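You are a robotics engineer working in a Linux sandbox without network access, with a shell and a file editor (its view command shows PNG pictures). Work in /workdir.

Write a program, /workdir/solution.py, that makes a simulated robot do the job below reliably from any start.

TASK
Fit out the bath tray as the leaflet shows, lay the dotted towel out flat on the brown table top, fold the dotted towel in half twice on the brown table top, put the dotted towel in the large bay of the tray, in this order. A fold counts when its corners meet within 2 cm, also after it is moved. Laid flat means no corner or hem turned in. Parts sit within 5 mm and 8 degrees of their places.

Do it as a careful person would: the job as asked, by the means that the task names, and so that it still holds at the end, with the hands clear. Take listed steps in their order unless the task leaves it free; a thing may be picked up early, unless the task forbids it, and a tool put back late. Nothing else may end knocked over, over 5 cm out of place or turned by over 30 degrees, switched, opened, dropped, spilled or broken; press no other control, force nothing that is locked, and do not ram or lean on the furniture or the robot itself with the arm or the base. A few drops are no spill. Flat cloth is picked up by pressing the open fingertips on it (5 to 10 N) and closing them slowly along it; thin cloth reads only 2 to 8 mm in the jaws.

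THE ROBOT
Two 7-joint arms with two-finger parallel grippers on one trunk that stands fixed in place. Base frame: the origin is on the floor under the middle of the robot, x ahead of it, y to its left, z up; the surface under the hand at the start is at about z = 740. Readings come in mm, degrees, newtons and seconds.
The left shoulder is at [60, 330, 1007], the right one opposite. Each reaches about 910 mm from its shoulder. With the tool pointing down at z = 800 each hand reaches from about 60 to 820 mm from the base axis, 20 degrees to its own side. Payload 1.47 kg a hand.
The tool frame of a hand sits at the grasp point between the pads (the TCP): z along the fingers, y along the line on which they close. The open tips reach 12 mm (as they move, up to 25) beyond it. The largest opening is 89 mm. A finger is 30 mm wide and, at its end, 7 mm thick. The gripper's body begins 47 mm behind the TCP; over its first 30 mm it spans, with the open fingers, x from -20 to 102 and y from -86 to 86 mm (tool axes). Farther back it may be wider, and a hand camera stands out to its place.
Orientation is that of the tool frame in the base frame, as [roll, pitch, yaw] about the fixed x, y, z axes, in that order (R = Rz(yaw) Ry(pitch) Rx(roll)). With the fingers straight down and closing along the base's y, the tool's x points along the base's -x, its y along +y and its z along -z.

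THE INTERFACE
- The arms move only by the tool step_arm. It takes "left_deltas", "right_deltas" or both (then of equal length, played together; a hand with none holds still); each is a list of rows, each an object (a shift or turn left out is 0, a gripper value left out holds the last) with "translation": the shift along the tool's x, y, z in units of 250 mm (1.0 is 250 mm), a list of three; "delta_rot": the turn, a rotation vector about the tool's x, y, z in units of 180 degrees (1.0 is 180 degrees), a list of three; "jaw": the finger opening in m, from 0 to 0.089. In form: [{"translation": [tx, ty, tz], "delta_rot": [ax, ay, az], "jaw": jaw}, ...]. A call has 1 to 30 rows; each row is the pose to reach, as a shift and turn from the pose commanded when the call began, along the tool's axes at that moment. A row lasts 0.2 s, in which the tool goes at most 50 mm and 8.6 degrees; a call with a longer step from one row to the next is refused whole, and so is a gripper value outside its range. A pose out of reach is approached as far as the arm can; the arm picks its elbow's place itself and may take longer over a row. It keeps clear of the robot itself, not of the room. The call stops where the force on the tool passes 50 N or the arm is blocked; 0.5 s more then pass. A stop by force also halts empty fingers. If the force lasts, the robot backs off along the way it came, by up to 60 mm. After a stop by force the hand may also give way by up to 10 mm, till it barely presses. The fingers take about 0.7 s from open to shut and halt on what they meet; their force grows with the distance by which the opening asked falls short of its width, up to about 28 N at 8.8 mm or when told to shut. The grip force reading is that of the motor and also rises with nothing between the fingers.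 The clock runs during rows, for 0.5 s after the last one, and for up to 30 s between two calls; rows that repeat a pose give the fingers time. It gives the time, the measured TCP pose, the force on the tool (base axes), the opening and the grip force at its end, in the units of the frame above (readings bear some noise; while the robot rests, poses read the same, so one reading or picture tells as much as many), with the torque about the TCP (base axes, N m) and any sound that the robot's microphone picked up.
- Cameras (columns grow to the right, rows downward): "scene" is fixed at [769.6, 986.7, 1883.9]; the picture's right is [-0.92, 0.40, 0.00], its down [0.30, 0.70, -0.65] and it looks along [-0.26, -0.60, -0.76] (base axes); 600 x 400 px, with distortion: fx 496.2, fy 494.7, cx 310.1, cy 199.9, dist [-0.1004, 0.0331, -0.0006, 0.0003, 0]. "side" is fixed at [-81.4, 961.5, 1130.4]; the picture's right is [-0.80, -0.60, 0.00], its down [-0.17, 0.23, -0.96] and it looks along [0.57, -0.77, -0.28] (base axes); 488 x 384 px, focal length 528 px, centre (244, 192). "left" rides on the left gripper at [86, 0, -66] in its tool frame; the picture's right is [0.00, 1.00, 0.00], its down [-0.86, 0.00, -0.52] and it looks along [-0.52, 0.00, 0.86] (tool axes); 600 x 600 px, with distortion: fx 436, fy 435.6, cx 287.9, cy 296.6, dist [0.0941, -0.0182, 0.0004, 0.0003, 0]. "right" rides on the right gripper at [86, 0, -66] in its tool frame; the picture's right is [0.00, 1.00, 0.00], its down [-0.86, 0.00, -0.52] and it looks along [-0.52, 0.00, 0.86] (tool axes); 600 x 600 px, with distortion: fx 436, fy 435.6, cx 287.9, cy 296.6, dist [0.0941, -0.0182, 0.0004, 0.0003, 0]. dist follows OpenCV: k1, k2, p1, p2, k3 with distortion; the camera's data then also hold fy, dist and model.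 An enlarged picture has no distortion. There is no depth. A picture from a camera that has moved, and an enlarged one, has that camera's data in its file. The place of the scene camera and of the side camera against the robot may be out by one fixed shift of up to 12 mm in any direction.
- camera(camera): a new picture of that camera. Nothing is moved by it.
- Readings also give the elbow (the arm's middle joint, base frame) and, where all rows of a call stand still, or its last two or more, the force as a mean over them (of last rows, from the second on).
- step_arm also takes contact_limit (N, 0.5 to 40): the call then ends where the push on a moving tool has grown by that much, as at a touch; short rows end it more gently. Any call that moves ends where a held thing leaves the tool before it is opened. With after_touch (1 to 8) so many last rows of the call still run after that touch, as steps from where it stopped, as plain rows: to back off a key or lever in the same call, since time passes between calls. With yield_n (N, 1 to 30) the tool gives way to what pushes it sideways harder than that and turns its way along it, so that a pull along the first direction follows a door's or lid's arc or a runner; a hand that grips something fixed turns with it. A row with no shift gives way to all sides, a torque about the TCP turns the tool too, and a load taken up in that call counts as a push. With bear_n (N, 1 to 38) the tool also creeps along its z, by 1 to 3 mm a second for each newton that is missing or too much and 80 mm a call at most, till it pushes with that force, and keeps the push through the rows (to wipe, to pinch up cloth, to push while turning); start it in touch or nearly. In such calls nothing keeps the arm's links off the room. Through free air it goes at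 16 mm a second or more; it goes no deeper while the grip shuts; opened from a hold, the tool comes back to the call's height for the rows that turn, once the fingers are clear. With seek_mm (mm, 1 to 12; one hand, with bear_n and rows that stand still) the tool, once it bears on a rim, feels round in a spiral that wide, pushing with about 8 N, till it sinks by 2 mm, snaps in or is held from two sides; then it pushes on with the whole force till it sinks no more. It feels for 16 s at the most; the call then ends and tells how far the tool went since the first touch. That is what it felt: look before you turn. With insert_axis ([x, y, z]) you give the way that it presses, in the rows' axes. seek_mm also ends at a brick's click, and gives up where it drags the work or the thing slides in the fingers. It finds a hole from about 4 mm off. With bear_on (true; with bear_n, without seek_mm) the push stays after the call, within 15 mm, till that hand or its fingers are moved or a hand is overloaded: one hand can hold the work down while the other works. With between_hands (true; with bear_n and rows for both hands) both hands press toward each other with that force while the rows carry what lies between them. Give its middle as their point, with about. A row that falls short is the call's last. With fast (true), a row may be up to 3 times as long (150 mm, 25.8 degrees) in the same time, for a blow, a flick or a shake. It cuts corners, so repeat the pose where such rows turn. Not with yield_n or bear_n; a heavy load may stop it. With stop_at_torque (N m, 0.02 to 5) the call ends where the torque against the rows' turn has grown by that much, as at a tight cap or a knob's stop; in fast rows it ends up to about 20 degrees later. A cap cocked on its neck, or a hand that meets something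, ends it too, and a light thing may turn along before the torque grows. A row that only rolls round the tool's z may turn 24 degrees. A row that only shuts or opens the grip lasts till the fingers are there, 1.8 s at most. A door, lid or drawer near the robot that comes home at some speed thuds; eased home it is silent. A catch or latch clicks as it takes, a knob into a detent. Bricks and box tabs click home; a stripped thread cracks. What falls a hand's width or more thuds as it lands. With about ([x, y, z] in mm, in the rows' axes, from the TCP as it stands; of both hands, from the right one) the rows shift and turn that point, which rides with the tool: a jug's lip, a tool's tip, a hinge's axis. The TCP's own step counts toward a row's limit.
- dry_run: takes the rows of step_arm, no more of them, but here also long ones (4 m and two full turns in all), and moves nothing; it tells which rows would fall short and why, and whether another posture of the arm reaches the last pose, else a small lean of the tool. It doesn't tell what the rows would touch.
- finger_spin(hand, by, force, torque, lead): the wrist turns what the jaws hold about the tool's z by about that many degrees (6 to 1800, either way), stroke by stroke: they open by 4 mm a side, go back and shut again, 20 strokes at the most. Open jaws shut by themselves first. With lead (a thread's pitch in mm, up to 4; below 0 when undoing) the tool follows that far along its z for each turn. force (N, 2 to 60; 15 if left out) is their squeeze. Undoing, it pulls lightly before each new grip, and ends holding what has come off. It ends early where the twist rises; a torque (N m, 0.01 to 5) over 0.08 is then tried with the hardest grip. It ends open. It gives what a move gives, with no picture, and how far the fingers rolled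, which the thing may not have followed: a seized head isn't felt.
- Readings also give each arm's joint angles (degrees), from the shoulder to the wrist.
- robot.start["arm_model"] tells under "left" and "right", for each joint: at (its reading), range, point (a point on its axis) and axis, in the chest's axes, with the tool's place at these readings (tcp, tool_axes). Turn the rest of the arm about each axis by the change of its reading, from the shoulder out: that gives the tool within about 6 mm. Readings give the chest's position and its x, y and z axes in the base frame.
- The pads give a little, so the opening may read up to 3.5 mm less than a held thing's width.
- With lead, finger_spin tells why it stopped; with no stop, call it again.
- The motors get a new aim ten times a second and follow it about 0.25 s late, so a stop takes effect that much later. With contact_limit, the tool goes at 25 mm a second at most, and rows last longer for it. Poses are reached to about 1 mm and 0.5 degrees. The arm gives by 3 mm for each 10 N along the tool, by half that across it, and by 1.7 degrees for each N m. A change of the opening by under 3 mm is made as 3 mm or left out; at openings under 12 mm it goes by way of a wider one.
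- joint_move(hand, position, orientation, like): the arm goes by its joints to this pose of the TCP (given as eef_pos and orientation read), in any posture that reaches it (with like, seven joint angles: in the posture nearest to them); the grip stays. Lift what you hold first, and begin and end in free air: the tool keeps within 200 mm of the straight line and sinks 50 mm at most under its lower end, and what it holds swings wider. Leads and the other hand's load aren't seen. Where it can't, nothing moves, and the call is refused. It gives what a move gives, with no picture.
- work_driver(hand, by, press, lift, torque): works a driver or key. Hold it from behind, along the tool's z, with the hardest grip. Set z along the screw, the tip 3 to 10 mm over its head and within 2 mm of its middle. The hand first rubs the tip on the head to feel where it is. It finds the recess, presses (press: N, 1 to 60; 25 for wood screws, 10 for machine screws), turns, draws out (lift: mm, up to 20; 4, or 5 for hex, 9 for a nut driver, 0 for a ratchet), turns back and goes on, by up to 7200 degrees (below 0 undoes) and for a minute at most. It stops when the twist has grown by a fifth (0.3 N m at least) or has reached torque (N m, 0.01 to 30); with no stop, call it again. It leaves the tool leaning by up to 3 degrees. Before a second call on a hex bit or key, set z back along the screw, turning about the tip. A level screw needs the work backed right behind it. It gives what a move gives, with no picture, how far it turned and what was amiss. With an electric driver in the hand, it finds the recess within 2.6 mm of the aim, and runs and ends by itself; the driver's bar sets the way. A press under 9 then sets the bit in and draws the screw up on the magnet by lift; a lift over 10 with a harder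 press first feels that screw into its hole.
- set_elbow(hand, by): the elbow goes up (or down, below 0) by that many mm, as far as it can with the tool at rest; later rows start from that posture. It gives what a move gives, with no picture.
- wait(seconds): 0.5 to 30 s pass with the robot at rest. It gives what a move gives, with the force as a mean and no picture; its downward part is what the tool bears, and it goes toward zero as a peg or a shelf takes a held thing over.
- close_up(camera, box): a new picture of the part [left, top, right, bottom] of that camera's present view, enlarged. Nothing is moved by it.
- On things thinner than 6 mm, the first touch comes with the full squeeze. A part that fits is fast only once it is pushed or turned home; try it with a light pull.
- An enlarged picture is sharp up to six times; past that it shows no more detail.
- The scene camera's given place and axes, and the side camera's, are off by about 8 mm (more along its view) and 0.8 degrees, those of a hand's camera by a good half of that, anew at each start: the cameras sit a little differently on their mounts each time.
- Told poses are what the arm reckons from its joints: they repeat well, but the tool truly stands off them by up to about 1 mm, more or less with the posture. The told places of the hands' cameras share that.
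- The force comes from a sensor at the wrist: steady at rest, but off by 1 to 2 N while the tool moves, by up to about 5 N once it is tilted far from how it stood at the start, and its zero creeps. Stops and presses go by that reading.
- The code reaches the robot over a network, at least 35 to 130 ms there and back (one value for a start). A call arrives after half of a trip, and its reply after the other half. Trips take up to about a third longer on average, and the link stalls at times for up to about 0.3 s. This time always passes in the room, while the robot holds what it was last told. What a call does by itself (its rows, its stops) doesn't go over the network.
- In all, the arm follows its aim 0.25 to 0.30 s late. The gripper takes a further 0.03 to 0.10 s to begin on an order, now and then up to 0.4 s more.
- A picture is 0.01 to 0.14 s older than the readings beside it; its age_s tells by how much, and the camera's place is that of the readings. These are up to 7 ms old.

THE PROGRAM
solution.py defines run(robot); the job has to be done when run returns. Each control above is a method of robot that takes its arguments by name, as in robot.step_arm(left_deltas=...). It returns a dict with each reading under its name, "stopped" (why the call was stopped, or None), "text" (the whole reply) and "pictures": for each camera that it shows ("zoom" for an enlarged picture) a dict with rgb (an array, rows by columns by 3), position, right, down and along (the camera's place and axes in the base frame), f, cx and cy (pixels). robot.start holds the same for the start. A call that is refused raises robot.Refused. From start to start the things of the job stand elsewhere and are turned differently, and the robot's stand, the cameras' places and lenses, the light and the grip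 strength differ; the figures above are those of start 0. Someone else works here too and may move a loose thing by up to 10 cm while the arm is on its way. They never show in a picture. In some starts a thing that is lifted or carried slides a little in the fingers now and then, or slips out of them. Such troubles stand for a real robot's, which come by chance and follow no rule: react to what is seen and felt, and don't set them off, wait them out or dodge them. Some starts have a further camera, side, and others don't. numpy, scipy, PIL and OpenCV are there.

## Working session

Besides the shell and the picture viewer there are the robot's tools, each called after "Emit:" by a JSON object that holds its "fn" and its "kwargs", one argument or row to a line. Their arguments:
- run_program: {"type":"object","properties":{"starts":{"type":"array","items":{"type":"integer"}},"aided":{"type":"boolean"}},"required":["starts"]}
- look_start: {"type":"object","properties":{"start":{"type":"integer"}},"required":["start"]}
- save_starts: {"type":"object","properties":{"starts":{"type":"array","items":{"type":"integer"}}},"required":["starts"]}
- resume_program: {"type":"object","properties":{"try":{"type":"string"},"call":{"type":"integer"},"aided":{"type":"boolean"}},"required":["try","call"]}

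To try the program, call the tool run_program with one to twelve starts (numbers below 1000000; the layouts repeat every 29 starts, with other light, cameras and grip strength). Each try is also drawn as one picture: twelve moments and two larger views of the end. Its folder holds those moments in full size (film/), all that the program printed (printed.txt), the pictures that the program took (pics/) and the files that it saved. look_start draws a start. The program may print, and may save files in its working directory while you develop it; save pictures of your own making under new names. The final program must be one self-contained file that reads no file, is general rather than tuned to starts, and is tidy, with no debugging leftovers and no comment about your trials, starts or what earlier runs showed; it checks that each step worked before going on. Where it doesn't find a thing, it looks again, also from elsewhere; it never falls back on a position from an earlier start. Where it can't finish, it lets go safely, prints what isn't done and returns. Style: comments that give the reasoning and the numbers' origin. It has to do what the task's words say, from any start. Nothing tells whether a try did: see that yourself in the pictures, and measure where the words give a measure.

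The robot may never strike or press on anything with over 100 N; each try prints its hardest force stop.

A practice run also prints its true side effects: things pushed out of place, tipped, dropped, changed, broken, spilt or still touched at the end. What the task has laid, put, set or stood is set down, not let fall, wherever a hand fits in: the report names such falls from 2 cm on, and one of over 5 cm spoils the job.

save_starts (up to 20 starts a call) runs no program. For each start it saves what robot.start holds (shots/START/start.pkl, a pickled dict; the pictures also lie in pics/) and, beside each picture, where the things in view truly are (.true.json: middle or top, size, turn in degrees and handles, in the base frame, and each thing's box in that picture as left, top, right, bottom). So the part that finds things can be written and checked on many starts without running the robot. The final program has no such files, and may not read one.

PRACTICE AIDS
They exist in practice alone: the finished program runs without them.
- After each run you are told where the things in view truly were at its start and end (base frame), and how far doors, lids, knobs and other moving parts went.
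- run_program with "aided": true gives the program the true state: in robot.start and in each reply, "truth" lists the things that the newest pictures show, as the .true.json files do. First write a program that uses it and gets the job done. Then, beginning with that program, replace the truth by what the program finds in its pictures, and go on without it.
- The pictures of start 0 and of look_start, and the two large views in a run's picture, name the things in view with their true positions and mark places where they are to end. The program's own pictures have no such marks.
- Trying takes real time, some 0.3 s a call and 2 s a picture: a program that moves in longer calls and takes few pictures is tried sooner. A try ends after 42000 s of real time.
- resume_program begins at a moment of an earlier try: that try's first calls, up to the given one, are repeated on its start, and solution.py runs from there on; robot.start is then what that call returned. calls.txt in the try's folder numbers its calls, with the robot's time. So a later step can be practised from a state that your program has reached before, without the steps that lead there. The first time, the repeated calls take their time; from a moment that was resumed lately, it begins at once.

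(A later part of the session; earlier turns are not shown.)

```bash
cd /workdir && cat src/e_cell.py src/z_run.py
```

```text
# ---------------------------------------------------------------------------------------------
# What stands where, and how to move and look among it
# ---------------------------------------------------------------------------------------------

PARTS = (SOAP, DISH, GREEN, ORANGE, PLAIN, STAND)   # easiest first: each one found is masked out
CHEST = grid([135], range(-330, 331, 30), range(950, 1071, 30))  # its front, between the shoulders

# Camera places and forward leans from which the hands see the table, well above the leaflet.
LOOKOUTS = {'left': [((520, 330, 1220), 20), ((420, 480, 1180), 20), ((740, 420, 1200), 26),
                     ((700, 160, 1200), 26)],
            'right': [((520, -330, 1220), 20), ((720, -200, 1200), 32)]}
MORE_LOOKOUTS = {'left': [((560, 560, 1150), 20), ((430, 120, 1150), 20), ((760, 300, 1120), 42)],
                 'right': [((500, -60, 1150), 20), ((620, -440, 1150), 26)]}


def camera_pose(hand, eye, heading, lean):
    """The pose that puts the hand's camera at `eye`."""
    pose = np.array([*eye, heading, *lean], float)
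    return in_range(hand, shifted(pose, -tool_axes(pose) @ LENS))


def hand_blocks(opening):
    """Blocks round the fingertips, fingers, knuckles, body, camera and wrist (tool axes)."""
    tip, half = tip_length(opening), opening / 2
    return np.array([[(-15, -half - 12, tip - 40), (15, half + 12, tip)],
                     [(-18, -half - 24, tip - 55), (18, half + 24, tip - 40)],
                     [(-18, -half - 42, -110), (18, half + 42, tip - 55)],
                     [(-25, -55, -110), (40, 55, -47)],
                     [(40, -27, -110), (108, 27, -47)],
                     [(-48, -48, -300), (60, 48, -110)]])


def hand_parts(pose, opening):
    """Points all over each of those blocks."""
    return [pose[:3] + grid(*np.linspace(low, high, 6).T) @ tool_axes(pose).T
            for low, high in hand_blocks(opening)]


def clearance(pose, opening, points, floor=True):
    """The least gap between the hand and these points, or between its body and the table."""
    axes, blocks = tool_axes(pose), hand_blocks(opening)
    local = (points - pose[:3]) @ axes
    outside = np.maximum(blocks[:, :1] - local, local - blocks[:, 1:])
    lowest = pose[2] + (blocks[1:] * axes[2]).min(1).sum(1).min()
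    return min(norm(np.maximum(outside, 0)).min(initial=500), lowest - TABLE * floor)


class Cell(Arms):
    """The robot with its picture of the table."""

    def __init__(self, robot):
        super().__init__(robot)
        self.cameras = {hand: Camera() for hand in SIDE}
        self.things = {}                    # by shape, as last seen
        self.loads = {}                     # by hand: the part it holds, in the tool's axes
        self.lost = {}                      # by shape: where a missing part last was
        self.leaflet = self.walls = np.empty((0, 3))
        self.heap = np.empty((0, 3))        # points over the crumpled towel
        self.table_edge = None

    # Moving ------------------------------------------------------------------------------------

    def obstacles(self, *but):
        skins = [thing.skin for shape, thing in self.things.items() if shape not in but]
        return np.vstack([CHEST, self.leaflet, self.walls, *skins])

    def hand_parts(self, hand):
        return hand_parts(self.pose(hand), self.opening(hand))

    def load_at(self, hand, pose):
        load, axes = self.loads[hand], tool_axes(pose)
        return Thing(load.shape, pose[:3] + axes @ load.centre, axes @ load.axes)

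    def routes(self, hand, start, goal):
        """Ways from one pose to another: straight, then ever higher and farther round.

        With a load, round is better than over: what slips from low down mostly stays standing.
        """
        yield [goal]
        detours = ((0, 0), (-100, 0), (-50, 120), (-200, 0), (-50, 250), (80, 120), (100, 0))
        dislike = 5 if hand in self.loads else 0.5
        ways = sorted(itertools.product(detours, (0, 20, 45, 90, 150)),
                      key=lambda way: norm(way[0]) + dislike * way[1])
        for (ahead, aside), rise in ways:
            height = max(start[2], goal[2]) + rise
            first, last = lifted_to(start, height), lifted_to(goal, height)
            middle = (first[:3] + last[:3]) / 2 + [ahead, SIDE[hand] * aside, 0]
            detour = [np.array([*middle, *end[3:]]) for end in (first, last)] if ahead else []
            yield [shifted((start + goal) / 2, [ahead, SIDE[hand] * aside, rise]), goal]
            yield [first, *detour, last, goal]
            if detour:
                yield [*detour, goal]

    def travel(self, hand, goal, opening=None):
        """Go through free air, by the first route that keeps the hand and its load clear."""
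        self.mind_elbow(hand)
        points = np.vstack([self.obstacles(), *self.hand_parts(OTHER[hand])])
        tree, heap = cKDTree(points), cKDTree(self.heap)
        widest = max(self.opening(hand), opening or 0)

        def gap(pose):
            if not 2 < spare_reach(hand, pose) < 518 or abs(wrist_roll(hand, pose)) > 175:
                return -50.0
            # If need be, the towel may be brushed.
            gaps = [clearance(pose, widest, points), clearance(pose, widest, self.heap) + 2]
            if hand in self.loads:
                load = self.load_at(hand, pose)
                gaps += [tree.query(load.skin)[0].min(), heap.query(load.skin)[0].min() + 2,
                         load.skin[:, 2].min() - TABLE,
                         load.centre[0] - self.table_edge]      # never over the floor
            return min(gaps)

        start = self.pose(hand)
        ends = [(end[:3], max(gap(end) - 2, 1)) for end in (start, goal)]

        def room(pose):
            """The share of the wanted gap; that is 16, but less close to a cramped end."""
            return gap(pose) / min(16, *(had + norm(pose[:3] - end) / 10 for end, had in ends))

        best = (0, None)
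        for route in self.routes(hand, start, goal):
            poses = [pose for a, b in zip([start, *route], route)
                     for pose in np.linspace(a, b, int(abs(b - a).max() / 20) + 2)[1:]]
            shares = list(itertools.takewhile(lambda share: share > best[0], map(room, poses)))
            if len(shares) == len(poses):
                best = (min(shares), route)
            if best[0] >= 1:
                break
        if best[1] is None:
            raise Trouble(f'there is no clear way for the {hand} hand')
        self.move({hand: best[1]}, opening=opening)

    def park(self, hand):
        """Wait out on the arm's own side, out of the other hand's way and sight."""
        tray = self.things[TRAY].centre[1]
        place = np.array([380, max(tray + 870, 540) if hand == 'left' else tray - 140, 1020])
        if norm(place - self.place(hand)) > 20:
            roll = np.clip(wrist_roll(hand, self.pose(hand)), -120, 120)
            heading = angle_of(place - shoulder(hand)) + SIDE[hand] * (180 + roll)
            self.travel(hand, np.array([*place, heading, 0, 0]), OPEN)
            if abs(self.readings[hand + '_joint angles'][2]) > 25:      # the upper arm is twisted
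                with contextlib.suppress(Trouble):
                    self.by_joints(hand, self.pose(hand))

    # Looking -----------------------------------------------------------------------------------

    def look(self, hand):
        camera = self.cameras[hand]
        picture = self.call('camera', camera=hand)['pictures'][hand]
        view = View(picture, camera, self.place(hand), self.axes(hand), self.opening(hand))
        if camera.table_tones is None:
            # The upper half of the first view is mostly table, and what lies on it is paler.
            pixels = tones(blur(view.rgb[:300], 2)).reshape(-1, 3)
            camera.table_tones = np.median(pixels[pixels[:, 2] < np.quantile(pixels[:, 2], 0.7)], 0)
        return view

    def look_from(self, hand, eye, lean):
        self.travel(hand, camera_pose(hand, eye, 180, (lean, 0)), OPEN)
        return self.look(hand)

    def scan(self, hand, lookouts):
        self.park(OTHER[hand])
        return [self.look_from(hand, *lookout) for lookout in lookouts[hand]]

    def look_at(self, hand, point, distance, heading, slant=31):
        """View a point from about this heading, `slant` degrees off the vertical."""
        points = np.vstack([self.obstacles(), self.heap, *self.hand_parts(OTHER[hand])])
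        changes = grid(np.arange(-180, 180, 15), (0, -15, 15, -30), (0, 60, 120))
        for spin, tip, farther in sorted(changes, key=lambda change: abs(change) @ [1, 2, 0.5]):
            ahead = toward(heading + spin)
            way = toward(slant + tip)
            eye = point - (distance + farther) * np.array([*ahead * way[1], -way[0]])
            pose = camera_pose(hand, eye, heading + spin, ahead * (slant + tip - 31))
            if reachable(hand, pose) and clearance(pose, OPEN, points) > 20:
                self.travel(hand, pose, OPEN)
                return self.look(hand)
        raise Trouble(f'the {hand} hand cannot get a view of {np.round(point)}')

    def covers(self, shape):
        """What may hide part of this shape from a camera above, or be taken for it."""
        known = self.things.get(shape)
        top = known.skin[:, 2].max() if known else TABLE
        others = [thing.skin for thing in self.things.values() if thing.shape not in (shape, TRAY)]
        others += [self.things[TRAY].world(wall) for wall in TRAY_WALLS]
        loads = [self.load_at(hand, self.pose(hand)).skin for hand in self.loads]
        pictured = [] if known else [self.leaflet]
        return [skin for skin in others if skin[:, 2].max() > top + 3] + loads + pictured

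    def recheck(self, view, shape):
        """Update a thing from this view, as it may have been moved; tells if it was found.

        The tray's many parallel edges also match a little way off, so its place is kept while
        it still fits there.
        """
        known, covers = self.things[shape], self.covers(shape)
        if shape is TRAY:
            thing = confirm(view, known, 2, covers, STILL, 0.3)
            if is_sure(thing, 1.3):
                return True
        else:
            thing = confirm(view, known, 15, covers)
        if not is_sure(thing, 1.6):
            guess, step = known, 2.5 if shape is TRAY else 1.3
            for radius in (130, 40):
                guess = search(view, guess, radius, min(known.period / 2, 45), step, covers)
            guess = confirm(view, guess, 8, covers)
            thing = best_of([thing, guess]) if is_sure(guess) else thing
        if not is_sure(thing, 0.4 if norm(thing.centre - known.centre) < 4 else 1):
            return False
        for part in list(self.things.values()):
            if shape is TRAY and part.sunk:
                self.things[part.shape] = part.riding(known, thing)
        self.things[shape] = thing
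        return True

    def view_tray(self, heading=165):
        """A fresh picture of the narrow bays from end to end, which also updates the tray."""
        self.park('left')
        for distance in (290, 420):
            view = self.look_at('right', self.things[TRAY].world([10, 75, 35]), distance, heading)
            if self.recheck(view, TRAY):
                return view
        raise Trouble('the tray is no longer where it was')

    def matches(self, views, shape, rests):
        """Likely places of a missing part anywhere on the table, the best first."""
        guesses = [Thing.on_table(shape, (self.table_edge + 330, 100), rest) for rest in rests]
        found = [seek(view, guess, np.array([330, 680]), self.covers(shape))
                 for view, guess in itertools.product(views, guesses)]
        return sorted((each for each in found if is_sure(each, 0.7)), key=lambda each: -each.score)

    def examine(self, shape, place):
        """Look for a missing part near this place; tells if it was found.

        One picture fits several ways of resting, but only the true one fits from all sides.
        """
        hand = 'left' if place[1] > 0 else 'right'
        self.park(OTHER[hand])
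        views = self.circle_over(hand, at_height(place, TABLE + 20), 310)
        covers = self.covers(shape)
        in_tray = (abs(self.things[TRAY].local(place)) < TRAY.size / 2)[:2].all()
        on_towel = norm((self.heap - place)[:, :2]).min(initial=99) < 30
        lifts = (0, 6, 14, 24) if on_towel else (0, 6) if in_tray else [0]
        found = []
        for view, rest, lift in itertools.product(views[::2], shape.rests, lifts):
            thing = seek(view, Thing.on_table(shape, place, rest).moved(lift * UP), 120, covers)
            if is_sure(thing, 0.6):
                thing.score = np.mean([confirm(each, thing, 2, covers, STILL).score
                                       for each in views])
                found.append(thing)
        if is_sure(best_of(found), 0.9):
            self.things[shape] = best_of(found)
        return shape in self.things

    def find(self, shape):
        """Look for a missing part where it last was, then all over the table."""
        def places():
            if shape in self.lost:
                yield self.lost.pop(shape)
            for lookouts in (LOOKOUTS, MORE_LOOKOUTS):
                views = self.scan('right', lookouts) + self.scan('left', lookouts)
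                found = self.matches(views, shape, shape.rests)
                for _ in range(3):
                    yield from (each.centre for each in found[:1])
                    found = [each for each in found if norm(each.centre - found[0].centre) > 90]

        for place in places():
            with contextlib.suppress(Trouble):
                if self.examine(shape, place):
                    return
        raise Trouble(f'the {shape.name} was not found')

    def calibrate(self, views, shapes):
        """Find how the camera truly sits on the hand: things stay put while the hand turns.

        Each view is first matched by itself, and at several heights: at a wrong scale, the two
        edges of a wall get mixed up.
        """
        sightings = []
        for view, shape in itertools.product(views, shapes):
            known, covers = self.things[shape], self.covers(shape)
            if Sighting(view, known, 1).share_in_sight > 0.45:
                thing = best_of(confirm(view, known.moved(rise * UP), 35, covers, FLOATING, 0.45)
                                for rise in ((-14, -7, 0, 7, 14) if shape is TRAY else [0]))
                if is_sure(thing):
                    sightings.append(Sighting(view, thing, 1.2, covers))
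        for slack in (10, 2, 0.7, 0.7) if sightings else ():
            things = [self.things[shape] for shape in shapes]
            self.things.update(zip(shapes, adjust(sightings, things, RESTING, view.camera, slack)))
            if slack < 1:
                sightings = [Sighting(each.view, self.things[each.thing.shape], 1.2,
                                      self.covers(each.thing.shape)) for each in sightings]

    def circle_over(self, hand, point, distance):
        """Views of one point from headings that lie far apart."""
        bearing = angle_of(point - shoulder(hand))
        return [self.look_at(hand, point, distance, bearing + SIDE[hand] * (180 + roll))
                for roll in (-140, -70, 10)]

    def straighten(self):
        """Go up to the first lookouts by the joints: elbows up, and the last joints mid-range."""
        self.glide({hand: lifted_to(self.pose(hand), 1100) for hand in SIDE}, opening=OPEN)
        for hand in sorted(SIDE, key=lambda hand: SIDE[hand] * self.place(hand)[1]):
            eye, lean = LOOKOUTS[hand][0]
            self.by_joints(hand, camera_pose(hand, eye, 180, (lean, 0)))

    def survey(self):
        """Find the tray, the table's edge, the leaflet and the parts, and calibrate the cameras."""
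        self.straighten()
        views = {hand: [self.look_from(hand, *lookout) for lookout in LOOKOUTS[hand]]
                 for hand in ('right', 'left')}
        self.find_tray(views['right'])
        tray = self.things[TRAY]
        every = views['left'] + views['right']
        nearest = tray.skin[:, 0].min()
        self.table_edge = find_table_edge(every, nearest - 20) or nearest
        # The room's walls may stand just behind the 690 deep table and not far right of the tray.
        back, side, heights = self.table_edge + 700, tray.centre[1] - 370, range(740, 1400, 40)
        self.walls = np.vstack([grid([back], np.arange(side, 800, 40), heights),
                                grid(np.arange(100, back, 40), [side], heights)])
        self.find_leaflet(every)
        for shape in PARTS:
            part = best_of(self.matches(views['left'], shape, [UPRIGHT]))
            if is_sure(part):
                self.things[shape] = part
        self.note_heap(every)

        parts = [shape for shape in PARTS if shape in self.things]
        if parts:
            handy = min((self.things[shape].centre for shape in parts),
                        key=lambda centre: norm(centre[:2] - (480, 330)))
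            self.calibrate(views['left'] + self.circle_over('left', handy, 290), parts)
        self.park('left')
        close = self.circle_over('right', tray.world([0, 80, 21]), 215)
        self.calibrate(views['right'] + close, [TRAY])
        self.find_leaflet(every)
        self.note_heap(every)
        for shape in PARTS:
            if shape not in self.things:
                with contextlib.suppress(Trouble):
                    self.find(shape)

    def find_tray(self, views):
        more = (self.look_from('right', *lookout) for lookout in MORE_LOOKOUTS['right'])
        for view in itertools.chain(views, more):
            tray = search(view, Thing.on_table(TRAY, view.eye, UPRIGHT), 240, 180, 3)
            self.things[TRAY] = confirm(view, tray, 12)
            if is_sure(confirm(view, tray, 12, freedom=FLOATING)):
                return
        raise Trouble('the tray was not found')

    def find_leaflet(self, views):
        low, high = np.array([self.table_edge, -600]), np.array([self.table_edge + 690, 600])
        more = ([self.look_from(hand, *lookout) for lookout in MORE_LOOKOUTS[hand]]
                for hand in SIDE)
        for extra in itertools.chain([[]], more):
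            views += extra
            leaflet = find_leaflet(views, low, high, [self.things[TRAY].skin])
            if leaflet is not None:
                self.leaflet = leaflet
                return
        raise Trouble('the leaflet was not found')

    def note_heap(self, views):
        """Mark where the crumpled towel lies: it rises to some 70 mm in its middle."""
        votes = 0
        for view in views:
            plan = Plan(view, (self.table_edge, -600), (1000, 600), TABLE + 15, 1.5, [self.leaflet])
            votes = votes + plan.seen * (dotted_ground(plan) - 0.45)
        count, labels, stats, _ = cv2.connectedComponentsWithStats((votes > 0).astype(np.uint8))
        if count > 1:
            towel = labels == 1 + stats[1:, cv2.CC_STAT_AREA].argmax()
            towel = cv2.morphologyEx(towel.astype(np.uint8), cv2.MORPH_CLOSE, disc(14))
            depth = cv2.distanceTransform(cv2.dilate(towel, disc(3)), cv2.DIST_L2, 3)[::7, ::7]
            heights = TABLE + np.minimum(10 + 1.5 * plan.step * depth, 70)
            self.heap = at_height(plan.xy[::7, ::7], heights)[depth > 0]


def run(robot):
    cell = Cell(robot)
    try:
        cell.survey()
        for shape in Fitter(cell).fit_out():
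            print(f'Not done: the {shape.name} is not in its place.')
        Folder(cell).run()
    except Trouble as trouble:
        print(f'Not done: {trouble}.')
```

```bash
cd /workdir && cat src/f_parts.py
```

```text
# ---------------------------------------------------------------------------------------------
# Fitting out the tray
# ---------------------------------------------------------------------------------------------

# The leaflet's steps in its order: the part, what it goes into, where its middle then is in
# that thing's axes, and how deep it goes in.
LEAFLET_STEPS = ((STAND, TRAY, (47.1, 108, 10), 36),
                 (GREEN, STAND, (-HOLE_PITCH, 0, 20), 50),
                 (PLAIN, STAND, (0, 0, 20), 50),
                 (ORANGE, STAND, (HOLE_PITCH, 0, 20), 50),
                 (DISH, TRAY, (-78.4, 108, 10), 36),
                 (SOAP, DISH, (0, 0, 30), 8))

# How far below a part's top the fingertips go. It leaves some 22 mm of pad for a part that
# slides; the price is that the part sinks the last 2 to 10 mm into its seat by itself.
GRIP_DEPTH = {STAND: 23, DISH: 23, SOAP: 21, GREEN: 48, PLAIN: 48, ORANGE: 48}
HELD = (1, 1, 4, 0.3, 1.5, 0.5)         # how far a part may be from where the jaws took it


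def carried(hand, grasp, part, goal):
    """The pose at which a part, taken with this grasp, stands at the goal."""
    spin = goal.axes @ part.axes.T
    place = goal.centre + spin @ (grasp[:3] - part.centre)
    return in_range(hand, pose_from(place, spin @ tool_axes(grasp), 0))


def width_in_jaws(part, pose):
    return part.shape.size[abs(tool_axes(pose)[:, 1] @ part.axes).argmax()]


def backed_off(pose, distance):
    return shifted(pose, -distance * tool_axes(pose)[:, 2])


def hover_over(grasp):
    """Above the grasp, with the open fingertips higher than any part."""
    pose = backed_off(grasp, 45)
    return lifted_to(pose, max(pose[2], TABLE + 135))


class Fitter:
    """Puts the six parts into the tray.

    Only the right hand reaches the tray and mostly only the left one the parts, so the left
    hand sets each part down where the right one can take it.
    """

    def __init__(self, cell):
        self.cell = cell

    # Planning ----------------------------------------------------------------------------------

    def awkwardness(self, hand, pose, part, points):
        """A cost for having the open hand round a part at this pose; infinite if it cannot be."""
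        if not (reachable(hand, pose) and reachable(hand, shifted(hover_over(pose), 50 * UP))):
            return np.inf
        opening = width_in_jaws(part, pose) + 14
        gap = min(clearance(pose, opening, points), clearance(hover_over(pose), OPEN, points),
                  clearance(pose, opening, self.cell.leaflet, floor=False) - 10)
        on_cloth = clearance(pose, opening, self.cell.heap) < 3
        return np.inf if gap < 2 else (3 * max(14 - gap, 0) + 25 * on_cloth
                                       + 0.08 * abs(wrist_roll(hand, pose)))

    def grasps(self, hand, part, may_lean):
        """Costs and poses for taking an upright part, cheapest first."""
        shape = part.shape
        points = self.cell.obstacles(shape)
        spins = np.arange(0, 360, 90 if shape is SOAP and may_lean else shape.period or 15)
        pitches = range(-48, 49, 12) if may_lean else [0]
        rolls = range(-24, 25, 8) if may_lean and shape.period else [0]
        offsets = (0, 24, -24) if shape is STAND else [0]
        found = []
        for spin, pitch, roll, offset in grid(spins, pitches, rolls, offsets):
            axes = part.axes @ turn(UP * spin) @ turn([roll, 0, 0]) @ tool_axes([0] * 4 + [pitch, 0])
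            pad = part.world([offset, 0, shape.size[2] / 2 - GRIP_DEPTH[shape] + 6])
            if shape in (STAND, DISH) and may_lean:
                pad[2] -= 8         # room to spare on the table, for the higher of two tilted pads
            pose = in_range(hand, pose_from(pad, axes, 0))
            width = width_in_jaws(part, pose)
            pose = backed_off(pose, tip_length(width) - 6)
            lowest = hand_parts(pose, width)[0][:, 2].min() - part.skin[:, 2].min()
            pose[2] += max(3 - lowest, 0)
            cost = self.awkwardness(hand, pose, part, points)
            if cost < np.inf and lowest > -6:
                cost += abs(pitch) + 2 * abs(roll) + abs(offset) / 2 + width - shape.size[1]
                found.append((cost, pose))
        return sorted(found, key=lambda pair: pair[0])[:12]

    def cheapest(self, hand, grasps, part, goals, points):
        """The best pair of a grasp and one of these goals, or None."""
        best = (np.inf, None)
        for (cost, grasp), goal in itertools.product(grasps, goals):
            if cost < best[0]:
                cost += self.awkwardness(hand, carried(hand, grasp, part, goal), goal, points)
                best = min(best, (cost, (grasp, goal)), key=lambda pair: pair[0])
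        return best[1]

    def plan_fitting(self, part, seat, base):
        goals = [seat.moved(0, UP * spin) for spin in range(0, 360, part.shape.period or 15)]
        points = self.cell.obstacles(part.shape, base, TRAY)
        return self.cheapest('right', self.grasps('right', part, False)[:4], part, goals, points)

    def free_places(self, shape, rest, *hands):
        """Ways to put a part on bare table within reach of these hands, roomiest first."""
        cell = self.cell
        points = np.vstack([cell.obstacles(shape), cell.heap])
        tree = cKDTree(points[:, :2])
        spots = grid(np.arange(max(cell.table_edge + 45, 300), 720, 15), np.arange(-240, 600, 15))
        for hand in hands:
            spots = spots[norm(spots - shoulder(hand)[:2]) < 670]
        room = np.minimum(tree.query(spots)[0], spots[:, 0] - cell.table_edge + 10)
        merit = np.minimum(room, 115) - 0.04 * norm(spots - cell.things[TRAY].centre[:2])
        for spot in spots[np.argsort(-merit)[:60]]:
            for yaw in sorted(range(-150, 181, 30), key=abs):
                place = Thing.on_table(shape, spot, turn(UP * yaw) @ rest)
                outline = place.skin[:, :2]
                if tree.query(outline)[0].min() > 14 and outline[:, 0].min() > cell.table_edge + 15:
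                    yield place

    def plan_hand_over(self, part, seat, base):
        points = self.cell.obstacles(part.shape)
        for hand in SIDE:
            grasps = self.grasps(hand, part, True)
            for place in self.free_places(part.shape, UPRIGHT, hand, 'right') if grasps else ():
                plan = self.cheapest(hand, grasps, part, [place], points)
                if plan and self.plan_fitting(place, seat, base):
                    return hand, *plan
        raise Trouble(f'no hand can take the {part.shape.name} where it stands')

    def tippings(self, part, pitches=(45, 55, 35)):
        """Hands and grasps that give a fallen part a quarter turn, and how it then rests.

        It is turned about the line of the jaws, so where that cannot right it at once, it is
        first stood on end. The fingers come aslant, between its present top and the next one;
        from more nearly above they can only take it elsewhere.
        """
        shape = part.shape
        points = self.cell.obstacles(shape)
        rests = [turn(quarter * axis) @ part.axes for axis, size in zip(part.axes.T, shape.size)
                 for quarter in (90, -90) if abs(axis[2]) < 0.5 and size < 70]
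        rests = ([rest for rest in rests if rest[2, 2] > 0.9]
                 or [rest for rest in rests if abs(rest[2, 0]) > 0.9])
        inset = np.maximum(shape.size / 2 - GRIP_DEPTH[shape] + 10, 0)
        for spin, pitch, rest, hand in itertools.product((0, 180), pitches, rests, SIDE):
            next_top, tipped = part.axes @ rest[2], pitch > 30
            pad = part.world((part.axes[2] + tipped * rest[2]) * inset)
            pose = in_range(hand, [*pad, angle_of(next_top) + spin, *-pitch * next_top[:2]])
            pose = backed_off(pose, tip_length(width_in_jaws(part, pose)) - 2)
            after = Thing.on_table(shape, part.centre, rest if tipped else part.axes)
            if (self.awkwardness(hand, pose, part, points) < np.inf
                    and clearance(carried(hand, pose, part, after), OPEN, CHEST) > 2):
                yield hand, pose, after.axes

    def plan_tipping(self, part):
        points = np.vstack([self.cell.obstacles(part.shape), self.cell.heap])
        for hand, grasp, rest in [*self.tippings(part), *self.tippings(part, (0, 25, -25, -45))]:
            for place in self.free_places(part.shape, rest, hand):
                if (self.cheapest(hand, [(0, grasp)], part, [place], points)
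                        and (place.is_upright or any(self.tippings(place)))):
                    return hand, grasp, place
        raise Trouble(f'no hand can stand the {part.shape.name} up where it lies')

    # Handling ----------------------------------------------------------------------------------

    def forget(self, shape, why):
        self.cell.lost[shape] = self.cell.things.pop(shape).centre
        return Trouble(why)

    def pick(self, hand, part, grasp):
        """Look once more from just above, then take the part and lift it."""
        cell, shape = self.cell, part.shape
        cell.park(OTHER[hand])
        cell.travel(hand, hover_over(grasp), OPEN)
        if not cell.recheck(cell.look(hand), shape):
            raise self.forget(shape, f'the {shape.name} is no longer where it was')
        seen = cell.things[shape]
        if norm(seen.skin - part.skin).max() > 12:
            raise Trouble(f'the {shape.name} has moved')
        grasp, width = carried(hand, grasp, part, seen), width_in_jaws(part, grasp)
        points = np.vstack([cell.obstacles(shape), cell.heap])
        spare = next((gap for gap in (30, 22) if clearance(grasp, width + gap, points) > 4), 14)
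        cell.grip(min(width + spare, OPEN), hand)
        cell.move({hand: backed_off(grasp, GRIP_DEPTH[shape] + 18)})
        if cell.glide({hand: grasp}, step=5, contact_limit=8):
            raise self.forget(shape, f'the fingers met something on their way to the {shape.name}')
        cell.recheck(cell.look(hand), shape)
        if norm(cell.things[shape].centre - seen.centre) > 8:
            raise Trouble(f'the {shape.name} has moved between the fingers')
        cell.things[shape] = seen
        cell.grip(0, hand)
        if not -5 < cell.opening(hand) - width < 9:
            raise self.forget(shape, f'the jaws did not close on the {shape.name}')
        self.note_grip(hand, cell.things.pop(shape))
        cell.move({hand: shifted(cell.pose(hand), 22 * UP)})

    def note_grip(self, hand, part):
        """The jaws centre a part between them, and square a flat-sided one to themselves."""
        axes = self.cell.axes(hand)
        if part.period:
            across = part.axes[:, abs(axes[:, 1] @ part.axes).argmax()]
            part = part.moved(0, UP * wrap(angle_of(axes[:, 1]) - angle_of(across), 180))
        centre = (part.centre - self.cell.place(hand)) @ axes
        if abs(axes[2, 1]) < 0.05:
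            centre[1] = 0
        self.cell.loads[hand] = Thing(part.shape, centre, axes.T @ part.axes)

    def lower(self, hand, put, step):
        """Lower the load toward `put` till it bears; gives how far above `put` it stopped.

        A stop acts a good row late, and each millimetre too far presses with 3 N.
        """
        heights = np.arange(0, self.cell.place(hand)[2] - put[2] - step / 2, step)[::-1]
        path = [shifted(put, height * UP) for height in heights]
        self.cell.play({hand: path}, [None] * len(path), contact_limit=5)
        return self.cell.place(hand)[2] - put[2]

    def let_go(self, hand, part):
        """Open a little, rise along the fingers, and note where the part should now be."""
        cell = self.cell
        if cell.opening(hand) < 8:
            raise Trouble(f'the {part.shape.name} slipped out')
        cell.grip(min(cell.opening(hand) + 16, OPEN), hand)
        del cell.loads[hand]
        cell.things[part.shape] = part
        pose = cell.pose(hand)
        cell.move({hand: [backed_off(pose, 45), hover_over(pose)]}, step=25)

    def set_down(self, hand, place):
        cell = self.cell
        put = carried(hand, cell.pose(hand), cell.load_at(hand, cell.pose(hand)), place)
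        cell.travel(hand, shifted(put, 22 * UP))
        self.lower(hand, shifted(put, -2 * UP), 2.5)
        self.let_go(hand, place)

    def sight_seat(self, seat, base):
        """Measure the seat and the held part in one picture, so that the camera's error cancels.

        The picture is taken from over the large bay, as the part would hide its seat. Only the
        stand can be measured in the jaws: the other parts are glossy and mirror the tray.
        """
        cell = self.cell
        holder = cell.things[base]
        put = carried('right', cell.pose('right'), cell.load_at('right', cell.pose('right')), seat)
        cell.travel('right', shifted(put, cell.things[TRAY].axes @ [-10, -65, seat.sunk + 30]))
        view, part = cell.look('right'), cell.load_at('right', cell.pose('right'))
        if part.shape is STAND:
            slid = best_of(confirm(view, part.moved(-slide * UP), 2, freedom=HELD)
                           for slide in (0, 4, 8, 12, 16))
            part = slid if is_sure(slid, 1.5) else part
        seen = confirm(view, holder, 3, cell.covers(base), STILL, 0.1)
        if not is_sure(seen):
            raise Trouble(f'the {base.name} is no longer where it was')
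        return part, seat.riding(holder, seen)

    def insert(self, seat, base):
        """Put the right hand's part into its seat, which leaves under 1 mm of play a side."""
        cell = self.cell
        part, seat = self.sight_seat(seat, base)
        put = carried('right', cell.pose('right'), part, seat)
        mouth = put[2] + seat.sunk
        tips_clear = cell.things[base].skin[:, 2].max() + tip_length(cell.opening('right')) + 1
        put = lifted_to(put, max(put[2] - 1, tips_clear))
        cell.move({'right': lifted_to(put, mouth + 18)})
        # A part that has slid in the jaws reaches the bottom early, by 12 mm at the most.
        deep_enough = min(12, mouth - put[2] - 2)
        if self.lower('right', put, 2.5) > deep_enough:
            cell.call('step_arm', right_deltas=[{}] * 3, bear_n=4, seek_mm=4)
            if self.lower('right', put, 2.5) > 12:
                raise Trouble(f'the {part.shape.name} does not go in')
        self.let_go('right', seat)

    # The steps ---------------------------------------------------------------------------------

    def seat(self, shape, base, place, depth):
        holder = self.cell.things[base]
        return Thing(shape, holder.world(place), holder.axes, depth)

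    def is_seated(self, step):
        """Judge from slanting views, in which a part that sits high or askew seems shifted."""
        cell, shape = self.cell, step[0]
        for heading in (165, 115):
            view = cell.view_tray(heading)
            seat = cell.things[shape] = self.seat(*step)
            part = confirm(view, seat, 10, cell.covers(shape), least=0.4)
            if is_sure(part, 0.7) and norm(part.centre - seat.centre) < 4.5:
                return True
        cell.lost[shape] = cell.things.pop(shape).centre
        return False

    def advance(self, step):
        """Do the next thing for this step's part; tells if it is now in its seat."""
        cell, (shape, base) = self.cell, step[:2]
        if shape not in cell.things:
            # It may have slipped out of the jaws right into its seat.
            if norm(cell.lost.get(shape, 0) - self.seat(*step).centre) < 99 and self.is_seated(step):
                return True
            cell.find(shape)
        part, seat = cell.things[shape], self.seat(*step)
        plan = part.is_upright and self.plan_fitting(part, seat, base)
        if plan:
            self.pick('right', part, plan[0])
            self.insert(plan[1], base)
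            return self.is_seated(step)
        hand, grasp, spot = (self.plan_hand_over(part, seat, base) if part.is_upright
                             else self.plan_tipping(part))
        self.pick(hand, part, grasp)
        self.set_down(hand, spot)
        return False

    def put_aside(self, hand):
        """Set the hand's load down on the side that is now lowest."""
        pose = self.cell.pose(hand)
        part = self.cell.load_at(hand, pose)
        top = max([*part.axes.T, *-part.axes.T], key=lambda axis: axis[2])
        rest = Rotation.align_vectors([UP], [top])[0].as_matrix() @ part.axes
        points = self.cell.obstacles()
        for place in self.free_places(part.shape, rest, hand):
            if self.cheapest(hand, [(0, pose)], part, [place], points):
                return self.set_down(hand, place)
        raise Trouble(f'there is no room to set the {part.shape.name} down')

    def recover(self):
        """Empty the hands and lift them clear."""
        cell = self.cell
        for hand in SIDE:
            if hand in cell.loads:
                cell.grip(0, hand)
                if cell.opening(hand) > 8:
                    self.put_aside(hand)
                else:
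                    cell.lost[cell.loads.pop(hand).shape] = cell.place(hand)
            if cell.place(hand)[2] < TABLE + 130:
                cell.grip(min(cell.opening(hand) + 14, OPEN), hand)
                cell.glide({hand: hover_over(cell.pose(hand))})

    def fit(self, step):
        troubled = False
        for _ in range(10):
            try:
                if troubled:
                    self.recover()
                    self.cell.view_tray()
                troubled = False
                if self.advance(step):
                    return True
            except Trouble as trouble:
                print(f'Trying again: {trouble}.')
                troubled = True
        self.recover()
        return False

    def fit_out(self):
        """Follow the leaflet's steps; gives the parts that could not be fitted."""
        left_out = []
        for step in LEAFLET_STEPS:
            if step[1] in left_out or not self.fit(step):
                left_out.append(step[0])
        return left_out
```

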